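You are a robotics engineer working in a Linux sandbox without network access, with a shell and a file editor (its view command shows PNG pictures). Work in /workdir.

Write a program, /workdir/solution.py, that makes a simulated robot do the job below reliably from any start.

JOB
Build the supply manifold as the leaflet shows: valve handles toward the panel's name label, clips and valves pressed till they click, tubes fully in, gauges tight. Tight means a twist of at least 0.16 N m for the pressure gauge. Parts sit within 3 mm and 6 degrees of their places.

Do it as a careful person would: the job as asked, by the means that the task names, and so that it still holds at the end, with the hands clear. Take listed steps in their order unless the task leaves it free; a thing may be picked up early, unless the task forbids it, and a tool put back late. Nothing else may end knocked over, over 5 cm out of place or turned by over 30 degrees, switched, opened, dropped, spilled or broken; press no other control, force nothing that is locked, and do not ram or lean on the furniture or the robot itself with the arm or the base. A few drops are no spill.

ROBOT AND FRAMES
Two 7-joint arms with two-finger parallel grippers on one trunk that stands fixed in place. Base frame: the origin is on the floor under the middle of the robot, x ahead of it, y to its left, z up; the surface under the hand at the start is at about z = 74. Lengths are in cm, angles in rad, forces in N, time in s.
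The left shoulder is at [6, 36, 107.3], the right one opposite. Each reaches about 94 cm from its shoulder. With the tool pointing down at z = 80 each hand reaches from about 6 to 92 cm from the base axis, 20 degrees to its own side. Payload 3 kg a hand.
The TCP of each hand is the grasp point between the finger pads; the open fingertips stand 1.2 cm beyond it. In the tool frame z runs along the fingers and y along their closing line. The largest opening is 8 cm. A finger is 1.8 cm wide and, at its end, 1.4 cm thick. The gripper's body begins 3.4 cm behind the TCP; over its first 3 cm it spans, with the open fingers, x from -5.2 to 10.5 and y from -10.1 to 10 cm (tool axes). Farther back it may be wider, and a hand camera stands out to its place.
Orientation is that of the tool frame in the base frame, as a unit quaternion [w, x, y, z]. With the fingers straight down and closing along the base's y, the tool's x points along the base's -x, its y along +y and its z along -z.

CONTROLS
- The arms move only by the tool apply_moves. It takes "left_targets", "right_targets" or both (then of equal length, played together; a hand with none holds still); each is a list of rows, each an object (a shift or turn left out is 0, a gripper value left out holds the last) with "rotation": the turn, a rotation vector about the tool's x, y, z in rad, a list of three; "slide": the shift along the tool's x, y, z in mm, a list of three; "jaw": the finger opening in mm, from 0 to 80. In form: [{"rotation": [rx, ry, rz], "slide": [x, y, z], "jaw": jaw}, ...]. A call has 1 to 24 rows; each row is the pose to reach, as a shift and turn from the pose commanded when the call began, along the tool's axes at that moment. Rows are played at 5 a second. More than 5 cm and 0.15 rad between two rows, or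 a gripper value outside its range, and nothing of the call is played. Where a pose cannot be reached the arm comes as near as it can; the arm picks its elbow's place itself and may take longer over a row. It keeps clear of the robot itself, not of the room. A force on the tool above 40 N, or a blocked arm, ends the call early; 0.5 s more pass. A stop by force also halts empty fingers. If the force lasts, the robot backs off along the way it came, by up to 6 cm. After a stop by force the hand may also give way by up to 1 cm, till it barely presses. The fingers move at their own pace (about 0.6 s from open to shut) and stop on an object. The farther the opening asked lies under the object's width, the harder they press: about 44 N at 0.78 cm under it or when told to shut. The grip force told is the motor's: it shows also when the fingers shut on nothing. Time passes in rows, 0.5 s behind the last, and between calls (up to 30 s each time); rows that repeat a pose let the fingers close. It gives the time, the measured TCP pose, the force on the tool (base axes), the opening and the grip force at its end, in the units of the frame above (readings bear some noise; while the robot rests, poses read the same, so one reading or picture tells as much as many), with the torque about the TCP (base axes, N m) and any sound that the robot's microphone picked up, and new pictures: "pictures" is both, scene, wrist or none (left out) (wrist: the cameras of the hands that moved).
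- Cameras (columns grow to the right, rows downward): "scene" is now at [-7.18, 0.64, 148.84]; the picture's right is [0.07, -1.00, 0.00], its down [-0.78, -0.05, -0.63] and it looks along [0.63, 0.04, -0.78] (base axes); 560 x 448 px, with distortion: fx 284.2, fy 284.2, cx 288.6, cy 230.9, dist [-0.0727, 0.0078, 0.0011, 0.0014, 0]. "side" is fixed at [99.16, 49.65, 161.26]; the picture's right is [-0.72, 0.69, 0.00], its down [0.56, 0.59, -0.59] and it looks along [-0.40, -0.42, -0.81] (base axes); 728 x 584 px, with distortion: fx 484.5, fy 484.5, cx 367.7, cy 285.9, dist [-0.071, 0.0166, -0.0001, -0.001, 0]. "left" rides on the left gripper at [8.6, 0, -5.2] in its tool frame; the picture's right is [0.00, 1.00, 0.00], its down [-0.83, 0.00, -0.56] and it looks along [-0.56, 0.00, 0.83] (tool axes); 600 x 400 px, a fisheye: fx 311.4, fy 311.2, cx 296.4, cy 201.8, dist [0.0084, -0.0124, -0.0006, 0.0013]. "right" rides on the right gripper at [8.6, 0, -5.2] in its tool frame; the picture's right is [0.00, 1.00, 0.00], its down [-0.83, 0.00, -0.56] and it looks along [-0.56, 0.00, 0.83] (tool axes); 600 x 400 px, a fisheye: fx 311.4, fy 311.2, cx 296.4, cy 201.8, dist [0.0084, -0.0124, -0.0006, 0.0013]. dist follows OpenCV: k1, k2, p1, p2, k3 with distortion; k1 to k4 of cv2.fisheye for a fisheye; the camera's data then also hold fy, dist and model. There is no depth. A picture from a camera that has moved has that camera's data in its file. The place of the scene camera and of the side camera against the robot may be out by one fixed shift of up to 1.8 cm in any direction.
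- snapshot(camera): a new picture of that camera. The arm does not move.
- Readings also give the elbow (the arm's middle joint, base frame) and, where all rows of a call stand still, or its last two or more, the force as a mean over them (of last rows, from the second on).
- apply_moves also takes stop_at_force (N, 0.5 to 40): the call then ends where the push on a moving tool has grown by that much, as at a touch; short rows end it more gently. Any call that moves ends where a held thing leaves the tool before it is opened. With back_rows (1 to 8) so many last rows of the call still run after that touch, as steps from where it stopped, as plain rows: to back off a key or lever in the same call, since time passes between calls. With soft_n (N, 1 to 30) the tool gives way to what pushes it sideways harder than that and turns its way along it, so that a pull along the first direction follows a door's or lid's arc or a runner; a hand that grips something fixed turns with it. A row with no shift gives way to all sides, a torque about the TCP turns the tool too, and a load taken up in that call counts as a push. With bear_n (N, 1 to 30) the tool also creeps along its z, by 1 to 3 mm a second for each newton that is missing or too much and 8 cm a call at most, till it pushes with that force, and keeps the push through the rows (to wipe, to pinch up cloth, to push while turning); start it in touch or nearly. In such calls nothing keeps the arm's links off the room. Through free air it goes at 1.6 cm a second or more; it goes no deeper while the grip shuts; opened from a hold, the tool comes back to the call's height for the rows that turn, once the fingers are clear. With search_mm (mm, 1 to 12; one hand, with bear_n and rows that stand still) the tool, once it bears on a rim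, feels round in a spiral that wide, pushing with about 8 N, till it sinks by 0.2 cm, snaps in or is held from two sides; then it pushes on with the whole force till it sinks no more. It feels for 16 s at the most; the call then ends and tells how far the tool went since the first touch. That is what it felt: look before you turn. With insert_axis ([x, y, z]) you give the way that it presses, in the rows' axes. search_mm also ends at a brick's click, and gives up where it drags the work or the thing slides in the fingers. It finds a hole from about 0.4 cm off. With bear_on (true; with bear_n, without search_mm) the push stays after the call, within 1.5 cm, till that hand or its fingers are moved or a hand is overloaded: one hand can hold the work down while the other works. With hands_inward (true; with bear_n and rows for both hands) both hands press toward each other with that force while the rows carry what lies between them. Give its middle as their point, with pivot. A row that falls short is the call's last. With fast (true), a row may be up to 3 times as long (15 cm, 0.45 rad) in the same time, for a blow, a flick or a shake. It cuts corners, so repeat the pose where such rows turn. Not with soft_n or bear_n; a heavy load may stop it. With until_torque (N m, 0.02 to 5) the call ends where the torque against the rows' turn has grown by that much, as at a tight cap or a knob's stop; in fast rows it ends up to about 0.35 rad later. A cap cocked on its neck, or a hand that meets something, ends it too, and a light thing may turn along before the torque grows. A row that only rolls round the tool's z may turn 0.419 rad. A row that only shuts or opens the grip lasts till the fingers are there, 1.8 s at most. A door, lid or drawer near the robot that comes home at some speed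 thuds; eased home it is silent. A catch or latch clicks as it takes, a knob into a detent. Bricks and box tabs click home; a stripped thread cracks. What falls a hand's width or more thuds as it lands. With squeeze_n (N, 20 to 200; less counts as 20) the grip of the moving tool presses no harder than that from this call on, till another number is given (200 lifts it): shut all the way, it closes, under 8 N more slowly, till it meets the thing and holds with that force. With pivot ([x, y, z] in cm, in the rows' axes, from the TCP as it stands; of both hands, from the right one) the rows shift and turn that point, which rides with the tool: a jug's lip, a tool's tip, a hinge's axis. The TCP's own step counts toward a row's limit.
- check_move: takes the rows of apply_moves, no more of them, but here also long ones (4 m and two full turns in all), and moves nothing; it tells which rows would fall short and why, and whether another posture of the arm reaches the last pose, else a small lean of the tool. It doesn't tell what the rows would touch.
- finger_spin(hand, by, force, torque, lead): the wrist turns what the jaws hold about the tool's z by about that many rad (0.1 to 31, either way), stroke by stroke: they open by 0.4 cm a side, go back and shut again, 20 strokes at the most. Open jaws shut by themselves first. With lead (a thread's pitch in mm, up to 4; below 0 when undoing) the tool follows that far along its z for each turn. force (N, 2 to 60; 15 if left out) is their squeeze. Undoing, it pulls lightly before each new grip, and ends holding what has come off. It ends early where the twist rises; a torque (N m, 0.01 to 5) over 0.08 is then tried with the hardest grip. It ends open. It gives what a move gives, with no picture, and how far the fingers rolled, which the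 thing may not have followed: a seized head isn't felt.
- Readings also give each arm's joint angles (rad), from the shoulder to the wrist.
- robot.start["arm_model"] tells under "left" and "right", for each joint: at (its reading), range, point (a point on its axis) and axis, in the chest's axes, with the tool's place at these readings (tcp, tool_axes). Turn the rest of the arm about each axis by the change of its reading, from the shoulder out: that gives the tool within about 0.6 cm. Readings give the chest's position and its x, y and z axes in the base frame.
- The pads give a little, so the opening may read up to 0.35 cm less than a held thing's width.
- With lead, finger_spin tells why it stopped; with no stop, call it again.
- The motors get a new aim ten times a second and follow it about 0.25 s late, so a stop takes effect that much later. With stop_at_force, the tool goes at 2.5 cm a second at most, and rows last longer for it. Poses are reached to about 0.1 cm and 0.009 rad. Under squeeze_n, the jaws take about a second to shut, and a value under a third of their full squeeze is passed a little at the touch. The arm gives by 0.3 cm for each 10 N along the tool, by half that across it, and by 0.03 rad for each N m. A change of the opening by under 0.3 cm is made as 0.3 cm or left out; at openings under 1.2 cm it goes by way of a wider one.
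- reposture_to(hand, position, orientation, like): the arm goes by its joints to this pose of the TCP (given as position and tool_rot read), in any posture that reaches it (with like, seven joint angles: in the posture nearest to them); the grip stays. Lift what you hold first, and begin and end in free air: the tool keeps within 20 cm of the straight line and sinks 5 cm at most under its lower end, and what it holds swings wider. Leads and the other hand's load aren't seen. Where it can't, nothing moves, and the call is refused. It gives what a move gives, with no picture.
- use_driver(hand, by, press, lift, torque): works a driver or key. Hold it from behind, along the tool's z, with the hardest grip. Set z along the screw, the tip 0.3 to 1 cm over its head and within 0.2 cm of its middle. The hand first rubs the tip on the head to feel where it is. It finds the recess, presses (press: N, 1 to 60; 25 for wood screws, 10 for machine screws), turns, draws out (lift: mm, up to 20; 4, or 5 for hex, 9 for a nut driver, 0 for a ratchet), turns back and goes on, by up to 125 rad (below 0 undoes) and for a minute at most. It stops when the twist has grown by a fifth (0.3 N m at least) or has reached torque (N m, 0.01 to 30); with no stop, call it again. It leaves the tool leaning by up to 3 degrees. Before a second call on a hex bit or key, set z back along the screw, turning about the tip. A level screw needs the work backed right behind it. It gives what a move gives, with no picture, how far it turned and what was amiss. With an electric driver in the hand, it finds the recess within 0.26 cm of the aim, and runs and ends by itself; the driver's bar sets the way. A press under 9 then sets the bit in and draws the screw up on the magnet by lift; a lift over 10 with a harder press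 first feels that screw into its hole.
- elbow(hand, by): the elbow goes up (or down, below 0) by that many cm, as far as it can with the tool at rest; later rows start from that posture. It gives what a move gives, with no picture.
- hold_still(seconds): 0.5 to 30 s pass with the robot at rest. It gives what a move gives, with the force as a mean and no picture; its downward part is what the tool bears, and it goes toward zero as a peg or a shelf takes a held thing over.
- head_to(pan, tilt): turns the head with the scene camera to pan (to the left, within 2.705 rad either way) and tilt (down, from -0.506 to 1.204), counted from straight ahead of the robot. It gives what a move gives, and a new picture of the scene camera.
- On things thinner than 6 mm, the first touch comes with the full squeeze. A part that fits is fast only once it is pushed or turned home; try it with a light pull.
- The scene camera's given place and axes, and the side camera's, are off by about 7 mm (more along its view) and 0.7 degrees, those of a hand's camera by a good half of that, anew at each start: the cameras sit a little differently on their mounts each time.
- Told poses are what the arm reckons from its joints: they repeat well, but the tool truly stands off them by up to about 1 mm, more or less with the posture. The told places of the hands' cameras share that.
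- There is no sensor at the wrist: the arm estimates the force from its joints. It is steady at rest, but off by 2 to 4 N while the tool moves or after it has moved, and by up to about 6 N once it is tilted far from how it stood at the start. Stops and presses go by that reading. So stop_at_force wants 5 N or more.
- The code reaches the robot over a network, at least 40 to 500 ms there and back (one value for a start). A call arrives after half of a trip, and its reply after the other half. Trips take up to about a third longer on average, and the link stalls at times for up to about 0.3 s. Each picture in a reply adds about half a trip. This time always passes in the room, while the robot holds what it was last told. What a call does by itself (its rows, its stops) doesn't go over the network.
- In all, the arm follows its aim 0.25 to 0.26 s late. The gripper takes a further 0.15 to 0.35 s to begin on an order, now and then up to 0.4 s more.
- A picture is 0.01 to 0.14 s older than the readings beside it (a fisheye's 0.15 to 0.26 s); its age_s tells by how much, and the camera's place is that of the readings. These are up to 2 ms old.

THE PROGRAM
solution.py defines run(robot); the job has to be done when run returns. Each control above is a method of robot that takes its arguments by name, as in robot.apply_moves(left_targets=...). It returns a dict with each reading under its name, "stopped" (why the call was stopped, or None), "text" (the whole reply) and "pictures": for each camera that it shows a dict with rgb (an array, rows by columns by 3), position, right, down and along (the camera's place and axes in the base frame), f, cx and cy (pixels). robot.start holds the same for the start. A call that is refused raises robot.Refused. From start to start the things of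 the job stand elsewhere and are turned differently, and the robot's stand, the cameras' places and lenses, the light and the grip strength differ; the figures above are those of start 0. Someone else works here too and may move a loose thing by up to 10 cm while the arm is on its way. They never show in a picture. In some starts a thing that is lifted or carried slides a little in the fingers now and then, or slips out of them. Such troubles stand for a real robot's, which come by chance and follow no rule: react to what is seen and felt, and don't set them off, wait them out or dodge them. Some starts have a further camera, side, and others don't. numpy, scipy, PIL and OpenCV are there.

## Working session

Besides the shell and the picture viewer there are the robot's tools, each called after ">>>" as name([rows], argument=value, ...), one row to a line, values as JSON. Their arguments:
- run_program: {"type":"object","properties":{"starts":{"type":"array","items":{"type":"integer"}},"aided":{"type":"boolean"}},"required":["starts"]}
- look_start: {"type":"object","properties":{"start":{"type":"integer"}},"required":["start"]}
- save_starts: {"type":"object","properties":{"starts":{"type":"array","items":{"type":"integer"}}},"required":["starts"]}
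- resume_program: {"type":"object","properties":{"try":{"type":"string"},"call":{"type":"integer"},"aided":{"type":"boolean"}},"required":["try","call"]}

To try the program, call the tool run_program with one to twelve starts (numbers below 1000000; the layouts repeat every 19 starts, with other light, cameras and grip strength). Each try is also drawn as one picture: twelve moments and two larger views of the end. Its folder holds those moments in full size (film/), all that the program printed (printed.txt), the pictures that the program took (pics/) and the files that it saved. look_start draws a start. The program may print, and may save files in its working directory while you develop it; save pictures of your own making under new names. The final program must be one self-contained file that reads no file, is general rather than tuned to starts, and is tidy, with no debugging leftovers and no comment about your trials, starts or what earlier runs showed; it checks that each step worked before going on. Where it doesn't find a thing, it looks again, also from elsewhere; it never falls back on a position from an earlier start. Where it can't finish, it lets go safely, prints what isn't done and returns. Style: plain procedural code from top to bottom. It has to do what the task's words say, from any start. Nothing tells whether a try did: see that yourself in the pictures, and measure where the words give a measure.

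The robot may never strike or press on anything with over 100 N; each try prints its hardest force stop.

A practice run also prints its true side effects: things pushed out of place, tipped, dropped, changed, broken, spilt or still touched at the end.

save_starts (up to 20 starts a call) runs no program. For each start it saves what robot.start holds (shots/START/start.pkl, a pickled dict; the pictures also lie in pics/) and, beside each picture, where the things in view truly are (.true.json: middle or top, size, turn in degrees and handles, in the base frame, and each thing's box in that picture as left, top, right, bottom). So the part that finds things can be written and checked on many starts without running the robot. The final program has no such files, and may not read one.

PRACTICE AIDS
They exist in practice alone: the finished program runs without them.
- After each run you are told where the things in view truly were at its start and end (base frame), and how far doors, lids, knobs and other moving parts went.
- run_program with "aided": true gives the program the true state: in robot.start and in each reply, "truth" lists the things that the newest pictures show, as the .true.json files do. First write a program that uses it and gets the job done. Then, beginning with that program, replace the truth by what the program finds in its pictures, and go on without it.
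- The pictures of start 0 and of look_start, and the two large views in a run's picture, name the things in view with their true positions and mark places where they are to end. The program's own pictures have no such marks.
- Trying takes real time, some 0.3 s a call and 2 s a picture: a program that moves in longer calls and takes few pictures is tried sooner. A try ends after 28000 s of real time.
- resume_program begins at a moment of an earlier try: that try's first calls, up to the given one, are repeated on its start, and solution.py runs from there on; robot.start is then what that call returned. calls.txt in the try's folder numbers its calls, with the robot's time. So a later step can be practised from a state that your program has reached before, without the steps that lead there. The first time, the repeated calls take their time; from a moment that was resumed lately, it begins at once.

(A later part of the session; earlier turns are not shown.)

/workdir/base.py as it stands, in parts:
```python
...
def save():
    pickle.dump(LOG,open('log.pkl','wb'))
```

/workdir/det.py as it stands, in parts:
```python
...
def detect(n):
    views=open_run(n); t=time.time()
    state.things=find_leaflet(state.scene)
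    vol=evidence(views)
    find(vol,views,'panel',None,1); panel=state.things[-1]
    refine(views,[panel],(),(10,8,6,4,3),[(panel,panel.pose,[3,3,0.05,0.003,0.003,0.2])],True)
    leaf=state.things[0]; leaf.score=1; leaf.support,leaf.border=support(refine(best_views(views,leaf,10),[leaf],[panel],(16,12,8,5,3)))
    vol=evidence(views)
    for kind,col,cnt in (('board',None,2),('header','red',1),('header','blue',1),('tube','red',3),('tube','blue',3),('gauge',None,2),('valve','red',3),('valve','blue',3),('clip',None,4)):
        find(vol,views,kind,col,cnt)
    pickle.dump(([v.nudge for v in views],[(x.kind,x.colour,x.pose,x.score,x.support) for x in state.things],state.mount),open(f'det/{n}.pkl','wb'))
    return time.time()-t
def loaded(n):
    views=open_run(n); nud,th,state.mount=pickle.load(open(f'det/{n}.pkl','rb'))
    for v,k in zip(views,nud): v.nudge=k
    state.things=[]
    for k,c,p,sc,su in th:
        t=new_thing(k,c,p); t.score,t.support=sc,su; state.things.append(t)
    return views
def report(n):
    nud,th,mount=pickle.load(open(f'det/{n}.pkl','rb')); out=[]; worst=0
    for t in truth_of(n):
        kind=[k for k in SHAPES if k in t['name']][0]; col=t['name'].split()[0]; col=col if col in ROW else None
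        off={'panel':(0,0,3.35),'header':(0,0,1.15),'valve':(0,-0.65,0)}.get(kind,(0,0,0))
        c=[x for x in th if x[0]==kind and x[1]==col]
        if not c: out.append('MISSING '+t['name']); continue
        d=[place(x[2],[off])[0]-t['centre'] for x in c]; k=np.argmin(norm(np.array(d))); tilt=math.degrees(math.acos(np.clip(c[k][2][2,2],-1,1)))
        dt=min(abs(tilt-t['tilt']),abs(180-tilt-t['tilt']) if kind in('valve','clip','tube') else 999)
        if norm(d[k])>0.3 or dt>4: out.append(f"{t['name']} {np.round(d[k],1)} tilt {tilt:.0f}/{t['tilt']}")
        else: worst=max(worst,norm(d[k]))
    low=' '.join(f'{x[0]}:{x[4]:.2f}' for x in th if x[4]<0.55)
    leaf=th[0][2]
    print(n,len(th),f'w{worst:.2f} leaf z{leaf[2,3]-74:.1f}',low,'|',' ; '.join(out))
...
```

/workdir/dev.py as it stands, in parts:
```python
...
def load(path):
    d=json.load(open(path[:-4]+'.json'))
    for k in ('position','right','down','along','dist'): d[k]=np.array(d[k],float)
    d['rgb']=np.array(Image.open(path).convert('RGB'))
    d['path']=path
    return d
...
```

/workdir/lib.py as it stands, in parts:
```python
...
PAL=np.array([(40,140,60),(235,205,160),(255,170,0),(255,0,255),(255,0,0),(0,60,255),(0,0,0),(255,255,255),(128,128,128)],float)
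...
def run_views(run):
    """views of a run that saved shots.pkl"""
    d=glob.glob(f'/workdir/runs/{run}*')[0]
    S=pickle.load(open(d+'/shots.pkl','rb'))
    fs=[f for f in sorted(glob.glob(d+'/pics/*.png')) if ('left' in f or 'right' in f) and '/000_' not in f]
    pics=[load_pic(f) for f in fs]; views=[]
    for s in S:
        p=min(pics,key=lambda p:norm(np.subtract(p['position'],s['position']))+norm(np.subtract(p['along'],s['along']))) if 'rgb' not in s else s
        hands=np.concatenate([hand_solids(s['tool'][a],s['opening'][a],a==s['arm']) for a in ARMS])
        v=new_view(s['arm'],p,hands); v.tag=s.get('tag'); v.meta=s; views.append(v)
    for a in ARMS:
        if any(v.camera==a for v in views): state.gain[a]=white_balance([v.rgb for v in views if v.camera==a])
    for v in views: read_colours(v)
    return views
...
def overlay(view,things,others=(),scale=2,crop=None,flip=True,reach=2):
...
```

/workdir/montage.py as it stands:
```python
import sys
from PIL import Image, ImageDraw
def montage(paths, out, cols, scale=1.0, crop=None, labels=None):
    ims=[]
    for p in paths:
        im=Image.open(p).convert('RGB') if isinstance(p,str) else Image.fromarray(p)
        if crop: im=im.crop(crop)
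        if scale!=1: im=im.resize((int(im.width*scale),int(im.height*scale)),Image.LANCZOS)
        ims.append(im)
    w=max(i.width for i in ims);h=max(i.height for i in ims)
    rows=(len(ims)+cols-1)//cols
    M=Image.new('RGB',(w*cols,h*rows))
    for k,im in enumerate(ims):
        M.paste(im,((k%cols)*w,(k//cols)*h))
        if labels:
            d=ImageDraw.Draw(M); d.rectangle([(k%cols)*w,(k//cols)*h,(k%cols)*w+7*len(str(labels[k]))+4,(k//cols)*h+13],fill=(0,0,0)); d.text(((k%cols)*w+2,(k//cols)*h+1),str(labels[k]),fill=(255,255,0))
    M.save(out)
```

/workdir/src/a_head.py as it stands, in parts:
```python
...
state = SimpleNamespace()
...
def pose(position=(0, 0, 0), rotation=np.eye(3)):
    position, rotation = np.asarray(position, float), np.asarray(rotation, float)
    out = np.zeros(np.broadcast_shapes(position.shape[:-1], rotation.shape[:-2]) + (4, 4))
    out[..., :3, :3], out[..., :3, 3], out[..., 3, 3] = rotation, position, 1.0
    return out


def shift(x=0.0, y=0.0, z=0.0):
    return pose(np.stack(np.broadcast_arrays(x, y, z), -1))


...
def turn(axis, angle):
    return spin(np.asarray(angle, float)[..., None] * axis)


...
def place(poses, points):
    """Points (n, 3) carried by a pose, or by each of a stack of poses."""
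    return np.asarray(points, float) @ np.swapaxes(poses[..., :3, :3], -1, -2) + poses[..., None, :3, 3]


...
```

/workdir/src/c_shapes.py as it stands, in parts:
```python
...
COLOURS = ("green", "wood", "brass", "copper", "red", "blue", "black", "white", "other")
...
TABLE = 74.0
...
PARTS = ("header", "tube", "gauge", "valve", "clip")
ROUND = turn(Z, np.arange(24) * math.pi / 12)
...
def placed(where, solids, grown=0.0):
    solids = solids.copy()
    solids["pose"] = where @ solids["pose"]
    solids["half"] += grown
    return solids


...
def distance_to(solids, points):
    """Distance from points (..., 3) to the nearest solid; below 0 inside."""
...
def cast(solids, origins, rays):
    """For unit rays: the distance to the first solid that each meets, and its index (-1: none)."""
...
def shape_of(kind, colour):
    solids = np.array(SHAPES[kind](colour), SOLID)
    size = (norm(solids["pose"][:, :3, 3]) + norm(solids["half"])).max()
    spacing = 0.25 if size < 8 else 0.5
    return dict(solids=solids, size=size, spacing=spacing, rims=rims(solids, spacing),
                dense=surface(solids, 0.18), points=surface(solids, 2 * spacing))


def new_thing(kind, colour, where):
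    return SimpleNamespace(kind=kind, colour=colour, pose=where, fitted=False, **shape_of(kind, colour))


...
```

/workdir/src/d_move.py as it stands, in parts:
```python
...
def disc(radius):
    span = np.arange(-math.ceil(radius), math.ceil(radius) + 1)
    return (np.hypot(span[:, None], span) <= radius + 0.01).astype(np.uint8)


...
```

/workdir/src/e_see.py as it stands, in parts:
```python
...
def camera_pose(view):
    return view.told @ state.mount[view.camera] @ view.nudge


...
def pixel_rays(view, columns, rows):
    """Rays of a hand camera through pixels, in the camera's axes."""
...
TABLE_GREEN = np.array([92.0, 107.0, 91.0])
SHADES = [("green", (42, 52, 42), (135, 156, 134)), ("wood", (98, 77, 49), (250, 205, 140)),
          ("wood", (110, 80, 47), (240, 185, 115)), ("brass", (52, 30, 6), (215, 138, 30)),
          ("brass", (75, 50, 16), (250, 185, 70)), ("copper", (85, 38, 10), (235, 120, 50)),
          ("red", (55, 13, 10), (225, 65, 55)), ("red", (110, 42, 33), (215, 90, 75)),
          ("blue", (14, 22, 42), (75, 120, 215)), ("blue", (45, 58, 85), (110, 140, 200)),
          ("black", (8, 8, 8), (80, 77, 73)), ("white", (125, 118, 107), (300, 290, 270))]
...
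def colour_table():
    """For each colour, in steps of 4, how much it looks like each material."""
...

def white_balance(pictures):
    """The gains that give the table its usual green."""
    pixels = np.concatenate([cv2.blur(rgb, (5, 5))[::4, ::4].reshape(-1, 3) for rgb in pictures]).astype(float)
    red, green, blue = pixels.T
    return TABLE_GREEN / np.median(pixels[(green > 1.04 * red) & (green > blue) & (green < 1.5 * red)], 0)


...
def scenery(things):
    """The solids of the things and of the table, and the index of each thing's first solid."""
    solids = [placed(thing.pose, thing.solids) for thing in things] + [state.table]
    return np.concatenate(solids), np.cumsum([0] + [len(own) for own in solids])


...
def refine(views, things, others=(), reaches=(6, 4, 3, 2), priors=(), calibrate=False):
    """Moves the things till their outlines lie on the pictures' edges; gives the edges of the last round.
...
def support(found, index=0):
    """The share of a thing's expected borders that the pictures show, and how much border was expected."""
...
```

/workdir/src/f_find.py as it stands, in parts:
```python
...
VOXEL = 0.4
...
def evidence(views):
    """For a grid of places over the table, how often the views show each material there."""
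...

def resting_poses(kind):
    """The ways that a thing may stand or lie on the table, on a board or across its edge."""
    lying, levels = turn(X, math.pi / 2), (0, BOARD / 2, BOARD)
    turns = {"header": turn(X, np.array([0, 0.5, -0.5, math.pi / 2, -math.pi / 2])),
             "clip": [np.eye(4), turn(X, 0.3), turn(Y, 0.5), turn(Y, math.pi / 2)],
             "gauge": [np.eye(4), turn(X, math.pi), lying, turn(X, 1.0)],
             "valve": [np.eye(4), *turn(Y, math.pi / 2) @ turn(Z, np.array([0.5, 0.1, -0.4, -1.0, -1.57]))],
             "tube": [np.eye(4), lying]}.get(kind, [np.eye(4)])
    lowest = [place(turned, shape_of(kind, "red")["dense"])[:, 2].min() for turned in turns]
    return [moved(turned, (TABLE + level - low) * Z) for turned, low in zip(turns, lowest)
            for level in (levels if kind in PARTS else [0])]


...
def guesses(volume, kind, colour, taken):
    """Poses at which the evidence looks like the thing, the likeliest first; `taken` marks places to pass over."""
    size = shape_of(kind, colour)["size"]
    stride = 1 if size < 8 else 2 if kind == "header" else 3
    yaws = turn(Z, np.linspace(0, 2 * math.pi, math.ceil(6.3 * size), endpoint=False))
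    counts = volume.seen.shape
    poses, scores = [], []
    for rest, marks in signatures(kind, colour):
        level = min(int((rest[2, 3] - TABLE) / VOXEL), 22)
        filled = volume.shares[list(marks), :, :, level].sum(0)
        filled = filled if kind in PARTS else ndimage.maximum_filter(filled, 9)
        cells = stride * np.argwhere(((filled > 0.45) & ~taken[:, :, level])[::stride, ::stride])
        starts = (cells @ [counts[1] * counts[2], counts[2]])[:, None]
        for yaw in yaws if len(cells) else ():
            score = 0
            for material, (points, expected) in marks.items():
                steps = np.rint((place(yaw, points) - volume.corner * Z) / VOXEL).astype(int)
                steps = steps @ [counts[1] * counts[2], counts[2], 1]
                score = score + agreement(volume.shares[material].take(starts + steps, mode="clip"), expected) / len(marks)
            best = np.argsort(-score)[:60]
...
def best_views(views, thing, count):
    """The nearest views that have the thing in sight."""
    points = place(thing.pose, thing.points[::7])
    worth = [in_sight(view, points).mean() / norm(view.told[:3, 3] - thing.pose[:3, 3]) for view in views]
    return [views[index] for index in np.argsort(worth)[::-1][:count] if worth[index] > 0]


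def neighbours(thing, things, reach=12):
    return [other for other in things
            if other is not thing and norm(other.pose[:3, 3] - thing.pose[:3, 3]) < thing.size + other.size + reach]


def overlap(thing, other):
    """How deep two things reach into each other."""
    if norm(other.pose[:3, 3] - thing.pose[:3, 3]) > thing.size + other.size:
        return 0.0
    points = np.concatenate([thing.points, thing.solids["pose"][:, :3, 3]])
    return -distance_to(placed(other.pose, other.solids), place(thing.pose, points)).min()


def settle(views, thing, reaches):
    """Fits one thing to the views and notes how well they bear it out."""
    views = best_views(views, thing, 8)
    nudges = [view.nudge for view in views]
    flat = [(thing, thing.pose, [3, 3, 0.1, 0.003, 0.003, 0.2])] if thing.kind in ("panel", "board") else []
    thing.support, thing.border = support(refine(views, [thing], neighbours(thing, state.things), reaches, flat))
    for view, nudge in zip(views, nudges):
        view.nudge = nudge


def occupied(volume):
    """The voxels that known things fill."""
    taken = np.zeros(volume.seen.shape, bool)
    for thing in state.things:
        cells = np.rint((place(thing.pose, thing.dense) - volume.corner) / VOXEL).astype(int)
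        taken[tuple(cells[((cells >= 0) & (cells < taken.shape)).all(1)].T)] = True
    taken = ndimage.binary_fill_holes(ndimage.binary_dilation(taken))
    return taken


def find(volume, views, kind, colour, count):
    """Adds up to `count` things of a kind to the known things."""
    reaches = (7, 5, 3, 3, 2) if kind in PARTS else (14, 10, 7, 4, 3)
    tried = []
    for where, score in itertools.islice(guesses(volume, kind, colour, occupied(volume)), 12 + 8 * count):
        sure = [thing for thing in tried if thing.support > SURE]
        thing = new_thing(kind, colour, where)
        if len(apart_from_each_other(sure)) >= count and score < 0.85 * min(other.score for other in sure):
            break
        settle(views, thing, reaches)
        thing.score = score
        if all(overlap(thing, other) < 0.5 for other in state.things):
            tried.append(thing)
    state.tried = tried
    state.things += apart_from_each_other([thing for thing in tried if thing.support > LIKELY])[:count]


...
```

```bash
cd /workdir && ls -d runs/014_start1* | head -3; python3 - <<'E'
s=open('lib.py').read()
s=s.replace("d=glob.glob(f'/workdir/runs/{run}*')[0]","d=f'/workdir/runs/{run}'")
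open('lib.py','w').write(s)
E
cat > labels.py <<'E'
from det import *
out=[]
for n in map(int,sys.argv[2:]):
    views=loaded(n); th=state.things
    for t in th:
        if t.kind=='tube': t.pose=shift(*t.pose[:2,3],78.65)
        if t.kind in('board','panel'): t.pose=shift(*t.pose[:2,3],74)@turn(Z,math.atan2(t.pose[1,0],t.pose[0,0]))
    fit=[t for t in th if t.kind!='leaflet']
    refine(views,fit,th[:1],(4,3,2),[(t,t.pose,[1,1,0.03,0.003,0.003,0.2]) for t in fit if t.kind in('board','panel','tube')],True)
    solids,firsts=scenery(th); kinds=np.repeat([t.kind for t in th]+['table'],np.diff(firsts))
    for v in views:
        cam=camera_pose(v); c,r=np.meshgrid(np.arange(0,600,1.0),np.arange(0,400,1.0))
        rays=pixel_rays(v,c,r).reshape(-1,3)@cam[:3,:3].T
        D=[];F=[]
        for part in np.array_split(rays,12):
            d,f=cast(solids,cam[:3,3],part); D.append(d);F.append(f)
        d=np.concatenate(D).reshape(400,600); f=np.concatenate(F).reshape(400,600)
        lab=np.where(f<0,8,solids['colour'][f]).astype(np.uint8)
        P=cam[:3,3]+rays.reshape(400,600,3)*np.minimum(d,200)[...,None]
        k=kinds[f]; lab[(d>45)|(cv2.erode(v.valid,np.ones((9,9),np.uint8))==0)|(P[...,0]>state.front+48)|(P[...,0]<state.front+2)|(np.abs(P[...,1]-state.middle)>55)|(P[...,1]<state.middle-45)&(P[...,0]>state.front+34)]=8
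        bal=cv2.GaussianBlur((v.rgb*state.gain[v.camera]).astype(np.float32),(0,0),0.7)
        lab[(lab==7)&(bal.min(2)<0.72*cv2.dilate(bal.min(2),np.ones((25,25),np.uint8)))]=8
        lab[(k=='leaflet')&(bal.max(2)>1.25*bal.min(2))]=8
        lab[(k=='panel')&(P[...,2]<75.95)&((lab==4)|(lab==5))]=8
        st=cv2.erode(lab,disc(2))==cv2.dilate(lab,disc(2)); ok=st&(lab<8)
        keep=np.random.random(lab.shape)<np.array([0.01,0.015,0.15,1,0.5,0.5,0.4,0.1,0])[lab]
        out.append(np.c_[bal[ok&keep],lab[ok&keep]])
np.save(sys.argv[1],np.concatenate(out).astype(np.float32))
E
export OMP_NUM_THREADS=1 OPENBLAS_NUM_THREADS=1; time (python3 labels.py la.npy 0 3 4 7 8 & python3 labels.py lb.npy 9 11 13 15 18; wait)
python3 - <<'E'
from lib import *
L=np.concatenate([np.load('la.npy'),np.load('lb.npy')]); print(np.bincount(L[:,3].astype(int)))
ims=[]
for k in range(8):
    c=L[L[:,3]==k][:,:3]; c=c[np.random.choice(len(c),3600)]; c=c[np.argsort(c.sum(1))].reshape(60,60,3)
    c=np.array([r[np.argsort((r[:,0]-r[:,2]))] for r in c]); ims.append(cv2.resize(c.clip(0,255).astype(np.uint8),None,fx=5,fy=5,interpolation=0))
montage(ims,'v/a.png',4,labels=COLOURS)
E
```

```text
runs/014_start1
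runs/014_start10
runs/014_start11
[124286 185442 246793  46389 299753 313535 222599  87456]
real	1m16.853s
user	2m23.515s
sys	0m7.918s
```

View /workdir/v/a.png

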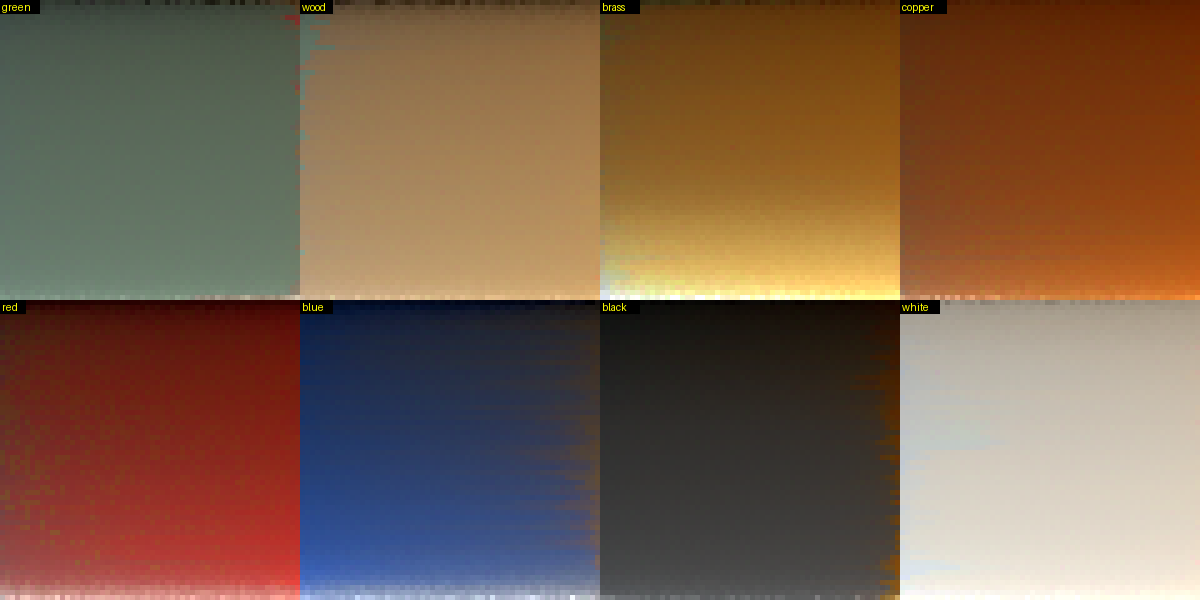

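```bash
cd /workdir && cat > train.py <<'E'
from lib import *
from scipy.cluster.vq import kmeans2
L=np.concatenate([np.load('la.npy'),np.load('lb.npy')]); rng=np.random.default_rng(0)
def feat(c):
    s=c.sum(-1)+45
    return np.stack([5*np.log(s),55*(c[...,0]-c[...,1])/s,40*(c[...,1]-c[...,2])/s],-1)
def unfeat(f):
    s=np.exp(f[:,0]/5); a=f[:,1]*s/55; b=f[:,2]*s/40; g=(s-45-a+b)/3
    return np.stack([g+a,g,g-b],1)
K=[4,6,9,4,7,7,4,3]; W=np.array([1.5,2.0,1.3,0.5,1,1,1,0.7])
data=[L[L[:,3]==k][:,:3] for k in range(8)]
P=np.concatenate([kmeans2(feat(d[rng.choice(len(d),5000)]),k,minit='++',seed=1)[0] for d,k in zip(data,K)]); own=np.repeat(np.arange(8),K); M=np.eye(8)[own]
m=v=0; FLOOR=0.004
def batch(n):
    y=rng.choice(8,n,p=W/W.sum()); c=np.zeros((n,3))
    for k in range(8): c[y==k]=data[k][rng.integers(len(data[k]),size=(y==k).sum())]
    return feat(c*np.exp(rng.normal(0,0.012,(n,3))+rng.normal(0,0.08,(n,1)))),y
for it in range(2500):
    f,y=batch(3000); d=f[:,None]-P; q=1+(d**2).sum(-1)/5; k=q**-4; lk=k@M; tot=lk.sum(1)+FLOOR; mine=lk[np.arange(len(y)),y]+0.02*tot
    g=((M[:,y].T+0.02)/mine[:,None]-1/tot[:,None]*0.93)*k/q*1.6
    G=(g[...,None]*d).mean(0); m=0.9*m+0.1*G; v=0.99*v+0.01*G**2; P+=0.02*(1-it/2600)*m/np.sqrt(v+1e-12)
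f,y=batch(60000); lk=((1+((f[:,None]-P)**2).sum(-1)/5)**-4)@M; post=np.c_[lk,np.full(len(y),FLOOR)]; post/=post.sum(1,keepdims=True)
old=colour_table()[np.minimum(unfeat(f).clip(0)/4,79).astype(int)@[6400,80,1]]/255
for k in range(8): print(COLOURS[k].ljust(7),np.round(post[y==k].mean(0),2),round(old[y==k][:,k].mean(),2))
C=np.rint(unfeat(P)).astype(int)
print('SHADES = {'+',\n          '.join(f'"{COLOURS[k]}": '+str(sorted(map(tuple,C[own==k].tolist()),key=sum)) for k in range(8))+'}')
E
python3 train.py
```

```text
green   [0.96 0.01 0.   0.   0.   0.   0.02 0.01 0.  ] 0.91
wood    [0.01 0.94 0.03 0.   0.   0.   0.01 0.   0.  ] 0.95
brass   [0.   0.05 0.91 0.02 0.   0.   0.   0.01 0.01] 0.67
copper  [0.   0.01 0.04 0.91 0.02 0.   0.01 0.   0.01] 0.79
red     [0.   0.   0.   0.02 0.93 0.   0.   0.   0.04] 0.81
blue    [0.   0.01 0.   0.   0.   0.91 0.05 0.01 0.02] 0.77
black   [0.02 0.01 0.02 0.01 0.   0.05 0.86 0.01 0.03] 0.77
white   [0.   0.01 0.01 0.   0.   0.   0.   0.97 0.  ] 0.99
SHADES = {"green": [(60, 34, 47), (80, 92, 78), (95, 110, 94), (95, 110, 94)],
          "wood": [(128, 98, 64), (156, 122, 84), (163, 129, 89), (173, 139, 98), (173, 139, 98), (139, 202, 188)],
          "brass": [(67, 58, 21), (115, 67, 15), (122, 76, 22), (129, 83, 28), (137, 94, 36), (170, 126, 55), (213, 168, 81), (236, 204, 109), (258, 255, 185)],
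          "copper": [(110, 46, 6), (133, 63, 18), (139, 73, 30), (184, 109, 57)],
          "red": [(70, 11, 7), (97, 35, 21), (126, 35, 24), (106, 53, 35), (141, 47, 37), (156, 69, 62), (211, 140, 134)],
          "blue": [(8, 20, 47), (44, 43, 55), (38, 47, 73), (73, 59, 62), (43, 67, 120), (59, 78, 125), (142, 154, 188)],
          "black": [(31, 22, 15), (45, 22, 4), (39, 36, 32), (68, 66, 65)],
          "white": [(213, 204, 193), (213, 204, 193), (213, 204, 193)]}
```

```bash
cd /workdir && python3 - <<'E'
s=open('src/e_see.py').read()
a=s.index('SHADES = ['); b=s.index('def white_balance')
s=s[:a]+'''SHADES = {"green": [(62, 72, 60), (80, 92, 78), (95, 110, 94), (103, 119, 102)],
          "wood": [(98, 74, 47), (128, 98, 64), (156, 122, 84), (163, 129, 89), (173, 139, 98), (190, 152, 108)],
          "brass": [(67, 58, 21), (85, 50, 10), (115, 67, 15), (122, 76, 22), (129, 83, 28), (137, 94, 36),
                    (170, 126, 55), (213, 168, 81), (236, 204, 109), (258, 255, 185)],
          "copper": [(110, 46, 6), (133, 63, 18), (139, 73, 30), (184, 109, 57)],
          "red": [(70, 11, 7), (97, 35, 21), (126, 35, 24), (106, 53, 35), (141, 47, 37), (156, 69, 62), (211, 140, 134)],
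          "blue": [(8, 20, 47), (44, 43, 55), (38, 47, 73), (73, 59, 62), (43, 67, 120), (59, 78, 125), (142, 154, 188)],
          "black": [(16, 16, 14), (31, 22, 15), (45, 22, 4), (39, 36, 32), (68, 66, 65)],
          "white": [(180, 173, 163), (213, 204, 193), (250, 238, 222)]}


def hue_space(colours):
    """Colours as brightness and two tints, scaled so that 1 is a slight difference."""
    total = colours.sum(-1) + 45
    red, green, blue = np.moveaxis(colours, -1, 0)
    return np.stack([5 * np.log(total), 55 * (red - green) / total, 40 * (green - blue) / total], -1)


@functools.lru_cache(None)
def colour_table():
    """For each colour, in steps of 4, how much it looks like each material."""
    colours = hue_space(4 * np.indices((80, 80, 80), np.float32).reshape(3, -1).T + 2)
    likeness = [sum((1 + ((colours - shade) ** 2).sum(1) / 5) ** -4 for shade in hue_space(np.float32(SHADES[name])))
                for name in COLOURS[:-1]]
    likeness = np.stack(likeness + [np.full(len(colours), 0.004, np.float32)], 1)
    return np.round(255 * likeness / likeness.sum(1, keepdims=True)).astype(np.uint8)


'''+s[b:]
open('src/e_see.py','w').write(s)
s=open('src/f_find.py').read()
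a=s.index('def settle'); b=s.index('def occupied')
s=s[:a]+'''def flat_prior(thing):
    """The prior of a panel or a board: it lies flat on the table."""
    yaw = math.atan2(thing.pose[1, 0], thing.pose[0, 0])
    return thing, shift(*thing.pose[:2, 3], TABLE) @ turn(Z, yaw), [3, 3, 0.02, 0.001, 0.001, 0.2]


def settle(views, thing, reaches):
    """Fits one thing to the views and notes how well they bear it out."""
    views = best_views(views, thing, 8)
    nudges = [view.nudge for view in views]
    flat = [flat_prior(thing)] if thing.kind in ("panel", "board") else []
    thing.support, thing.border = support(refine(views, [thing], neighbours(thing, state.things), reaches, flat))
    for view, nudge in zip(views, nudges):
        view.nudge = nudge


'''+s[b:]
a=s.index('def find(volume')
s=s[:a]+'''def find(volume, views, kind, wanted):
    """Adds things of a kind to the known things; `wanted` tells how many at most of each colour."""
    reaches = (7, 5, 3, 3, 2) if kind in PARTS else (14, 10, 7, 4, 3)
    taken, tried = occupied(volume), []
    for colour, count in wanted.items():
        for where, score in itertools.islice(guesses(volume, kind, colour, taken), 12 + 8 * count):
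            sure = pick_apart([thing for thing in tried if thing.support > SURE and thing.colour == colour], wanted)
            if len(sure) == count and score < 0.85 * min(other.score for other in sure):
                break
            thing = new_thing(kind, colour, where)
            settle(views, thing, reaches)
            thing.score = score
            if thing.support > LIKELY and all(overlap(thing, other) < 0.5 for other in state.things):
                tried.append(thing)
    state.things += pick_apart(tried, wanted)


SURE, LIKELY = 0.55, 0.35


def pick_apart(things, wanted):
    """The best borne out of the things that do not claim the same place."""
    kept = []
    for thing in sorted(things, key=lambda thing: -thing.support - 0.3 * thing.score):
        if (sum(other.colour == thing.colour for other in kept) < wanted[thing.colour]
                and all(overlap(thing, other) < 0.4 for other in kept)):
            kept.append(thing)
    return kept
'''
open('src/f_find.py','w').write(s)
s=open('det.py').read()
s=s.replace("find(vol,views,'panel',None,1)","find(vol,views,'panel',{None:1})").replace("[(panel,panel.pose,[3,3,0.05,0.003,0.003,0.2])]","[flat_prior(panel)]")
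a=s.index("    for kind,col,cnt"); b=s.index("    pickle.dump")
s=s[:a]+"""    for kind,w in (('board',{None:2}),('header',dict(red=1,blue=1)),('tube',dict(red=3,blue=3)),('gauge',{None:2}),('valve',dict(red=3,blue=3)),('clip',{None:4})):
        find(vol,views,kind,w)
    refine(views,state.things[1:],state.things[:1],(3,2),[flat_prior(t) for t in state.things if t.kind in('board','panel')],True)
"""+s[b:]
s=s.replace("x[4]<0.55","x[4]<0.6")
open('det.py','w').write(s)
E
cat > alldet.sh <<'E'
export OMP_NUM_THREADS=1 OPENBLAS_NUM_THREADS=1; (python3 det.py 0 1 2 3 4 5 6 7 8 9 & python3 det.py 10 11 12 13 14 15 16 17 18; wait); python3 -c "
from det import *
for n in range(19): report(n)"
E
time bash alldet.sh
```

```text
0 24 w0.26 leaf z0.3  | 
1 24 w0.14 leaf z0.2  | 
2 24 w0.18 leaf z0.4  | 
3 24 w0.30 leaf z0.4 header:0.59 valve:0.58 | 
4 24 w0.27 leaf z0.3 board:0.38 valve:0.57 | 
5 24 w0.17 leaf z0.3 board:0.45 header:0.54 tube:0.55 tube:0.54 gauge:0.53 valve:0.56 valve:0.50 | red tube [ 7.   0.3 -0.1] tilt 0/0
6 24 w0.24 leaf z0.3 valve:0.57 | red tube [ 0.1 -0.  -0.3] tilt 0/0 ; bracket clip [ 0.1  0.  -0.1] tilt 12/0
7 24 w0.17 leaf z0.3  | 
8 24 w0.20 leaf z0.3  | 
9 24 w0.25 leaf z0.3  | bracket clip [ 0.  -0.  -0.1] tilt 27/34
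10 24 w0.23 leaf z0.3 header:0.59 | 
11 24 w0.16 leaf z0.4 board:0.57 | 
12 24 w0.16 leaf z0.4  | red tube [-0.  -0.  -0.3] tilt 1/0
13 24 w0.12 leaf z0.3  | 
14 24 w0.17 leaf z0.3  | 
15 24 w0.19 leaf z0.3 valve:0.57 | bracket clip [ 0.1  0.  -0. ] tilt 26/0
16 24 w0.19 leaf z0.3 board:0.57 | 
17 24 w0.17 leaf z0.3  | bracket clip [ 0.1  0.  -0.1] tilt 6/0
18 24 w0.14 leaf z0.3  | 
real	4m19.594s
user	7m59.433s
sys	0m8.156s
```

```bash
cd /workdir && python3 - <<'E'
from det import *
ims=[]
for n,ks in ((5,(0,8,12,23)),(4,(0,15)),(15,(8,12)),(11,(15,))):
    views=loaded(n)
    if n in(5,4): print([(t.kind,t.colour,np.round(t.pose[:3,3]).tolist(),round(t.support,2),round(t.score,2)) for t in state.things if t.kind in('tube','board')])
    ims+=[overlay(views[k],state.things,scale=1) for k in ks]
montage(ims,'v/a.png',3)
E
```

```text
[('board', None, [61.0, -29.0, 74.0], 0.73, 0.58), ('board', None, [64.0, -25.0, 74.0], 0.45, 0.32), ('tube', 'blue', [58.0, -25.0, 79.0], 0.9, 0.73), ('tube', 'blue', [65.0, -24.0, 79.0], 0.83, 0.76), ('tube', 'blue', [51.0, -25.0, 79.0], 0.82, 0.7), ('tube', 'red', [90.0, -45.0, 74.0], 0.73, 0.44), ('tube', 'red', [68.0, 36.0, 79.0], 0.55, 0.82), ('tube', 'red', [61.0, 36.0, 78.0], 0.54, 0.83)]
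[('board', None, [66.0, -27.0, 74.0], 0.81, 0.36), ('board', None, [68.0, 31.0, 74.0], 0.38, 0.36), ('tube', 'red', [64.0, 32.0, 79.0], 0.9, 0.84), ('tube', 'red', [71.0, 32.0, 79.0], 0.87, 0.8), ('tube', 'blue', [63.0, -23.0, 79.0], 0.86, 0.72), ('tube', 'red', [57.0, 32.0, 78.0], 0.84, 0.77), ('tube', 'blue', [56.0, -23.0, 79.0], 0.86, 0.68), ('tube', 'blue', [70.0, -23.0, 79.0], 0.81, 0.74)]
```

View /workdir/v/a.png

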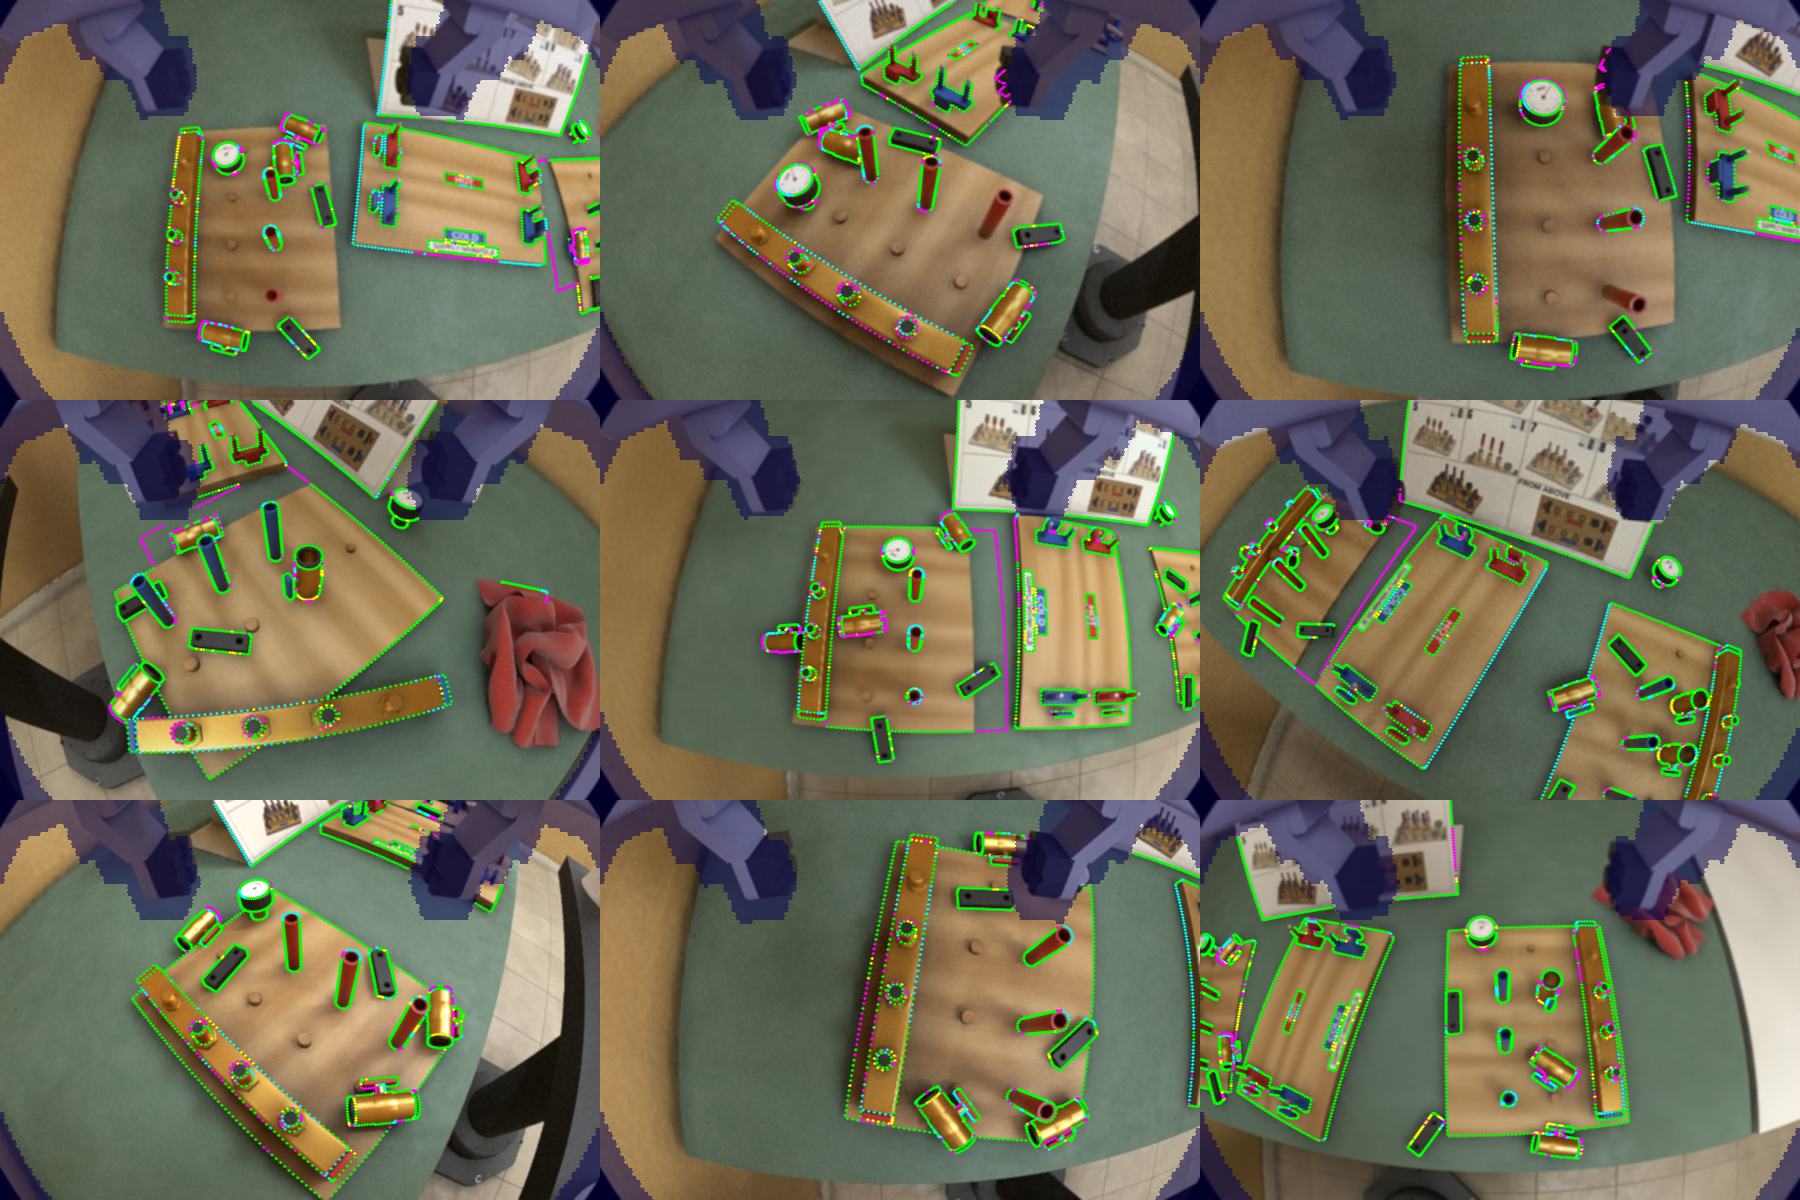

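```bash
cd /workdir && python3 - <<'E'
s=open('src/f_find.py').read()
s=s.replace('''def resting_poses(kind):''','''def flat_guesses(volume, kind):
    """Poses at which a wooden slab's rim stands out from the green table, the likeliest first."""
    half = shape_of(kind, None)["solids"]["half"][0]
    green, wood = volume.shares[:2, :, :, int(2 * half[2] / VOXEL)]
    offsets = VOXEL * np.stack(np.mgrid[-55:56, -55:56], -1)
    yaws, scores = turn(Z, np.arange(0, math.pi, 0.04)), []
    for yaw in yaws:
        beyond = (np.abs(offsets @ yaw[:2, :2]) - half[:2]).max(-1)
        kernel = -np.sign(beyond) * (np.abs(beyond) < 1.5)
        scores.append(cv2.filter2D(wood - green, -1, kernel / np.abs(kernel).sum()))
    best, scores = np.argmax(scores, 0), np.max(scores, 0)
    peaks = np.argwhere((scores == ndimage.maximum_filter(scores, 9)) & (scores > 0.15))
    for cell in sorted(map(tuple, peaks), key=lambda cell: -scores[cell]):
        for flip in ROUND[::12]:
            yield shift(*volume.corner[:2] + VOXEL * np.array(cell), TABLE) @ yaws[best[cell]] @ flip, scores[cell]


def resting_poses(kind):''')
s=s.replace('''"tube": [np.eye(4), lying]}.get(kind, [np.eye(4)])''','''"tube": [np.eye(4), lying]}[kind]''')
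s=s.replace('''for turned, low in zip(turns, lowest)
            for level in (levels if kind in PARTS else [0])]''','''for turned, low in zip(turns, lowest) for level in levels]''')
s=s.replace('''stride = 1 if size < 8 else 2 if kind == "header" else 3''','''stride = 1 if size < 8 else 2''')
s=s.replace('''        filled = filled if kind in PARTS else ndimage.maximum_filter(filled, 9)
''','')
s=s.replace('''        for where, score in itertools.islice(guesses(volume, kind, colour, taken), 12 + 8 * count):''','''        offered = guesses(volume, kind, colour, taken) if kind in PARTS else flat_guesses(volume, kind)
        for where, score in itertools.islice(offered, 12 + 8 * count):''')
s=s.replace('''    taken = ndimage.binary_fill_holes(ndimage.binary_dilation(taken))
    return taken
''','''    return ndimage.binary_fill_holes(ndimage.binary_dilation(taken)) | cloth(volume)[..., None]


def cloth(volume):
    """Where the red rag lies: red that is broader than any part."""
    red = (volume.shares[COLOURS.index("red"), :, :, 1:6].mean(2) > 0.4).astype(np.uint8)
    return cv2.dilate(cv2.erode(cv2.morphologyEx(red, cv2.MORPH_CLOSE, disc(2)), disc(8)), disc(15)) > 0
''')
s=s.replace('''    return -distance_to(placed(other.pose, other.solids), place(thing.pose, points)).min()''','''    return -distance_to(placed(other.pose, other.solids), place(thing.pose, points)).min()''')
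open('src/f_find.py','w').write(s)
E
cat > t13.py <<'E'
from det import *
ims=[]
for n in (5,4,11,16,0,7):
    views=loaded(n); vol=evidence(views); t=time.time()
    print(n,[(np.round(p[:2,3]).tolist(),round(float(s),2)) for p,s in list(flat_guesses(vol,'board'))[:10:2]],[(np.round(p[:2,3]).tolist(),round(float(s),2)) for p,s in list(flat_guesses(vol,'panel'))[:8:2]],round(time.time()-t,1))
    im=(np.moveaxis(vol.shares[:,:,:,2],0,-1)@PAL).clip(0,255); im[cloth(vol)]*=0.5
    ims.append(cv2.resize(im.astype(np.uint8)[::-1,::-1],None,fx=2,fy=2))
montage(ims,'v/a.png',2)
E
python3 t13.py
```

```text
5 [([61.0, -28.0], 0.63), ([64.0, 40.0], 0.55), ([65.0, -31.0], 0.36), ([66.0, 6.0], 0.36), ([61.0, 40.0], 0.33)] [([68.0, 8.0], 0.65), ([67.0, 3.0], 0.41), ([63.0, 38.0], 0.39), ([69.0, 13.0], 0.35)] 0.7
4 [([66.0, -27.0], 0.67), ([68.0, 36.0], 0.58), ([66.0, -23.0], 0.41), ([66.0, 9.0], 0.36), ([65.0, 38.0], 0.35)] [([68.0, 7.0], 0.59), ([69.0, 33.0], 0.37), ([68.0, -25.0], 0.35), ([66.0, 33.0], 0.34)] 0.7
11 [([57.0, -34.0], 0.63), ([57.0, 31.0], 0.49), ([57.0, -29.0], 0.37), ([55.0, -0.0], 0.35), ([59.0, -1.0], 0.33)] [([57.0, 1.0], 0.59), ([55.0, -31.0], 0.36), ([58.0, -31.0], 0.36), ([55.0, -37.0], 0.33)] 0.7
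16 [([62.0, -23.0], 0.56), ([62.0, 41.0], 0.48), ([65.0, 8.0], 0.37), ([65.0, 12.0], 0.36), ([65.0, -25.0], 0.33)] [([66.0, 10.0], 0.65), ([67.0, 16.0], 0.37), ([66.0, 4.0], 0.37), ([56.0, 46.0], 0.28)] 0.8
0 [([57.0, 31.0], 0.7), ([57.0, -33.0], 0.69), ([57.0, -28.0], 0.39), ([60.0, -36.0], 0.37), ([54.0, 34.0], 0.36)] [([56.0, -1.0], 0.57), ([59.0, 33.0], 0.39), ([55.0, -30.0], 0.38), ([58.0, -30.0], 0.37)] 0.6
7 [([67.0, -44.0], 0.68), ([66.0, 23.0], 0.54), ([66.0, 20.0], 0.38), ([70.0, -41.0], 0.37), ([70.0, -11.0], 0.36)] [([72.0, -13.0], 0.63), ([72.0, -18.0], 0.41), ([72.0, -8.0], 0.4), ([66.0, -47.0], 0.35)] 0.7
```

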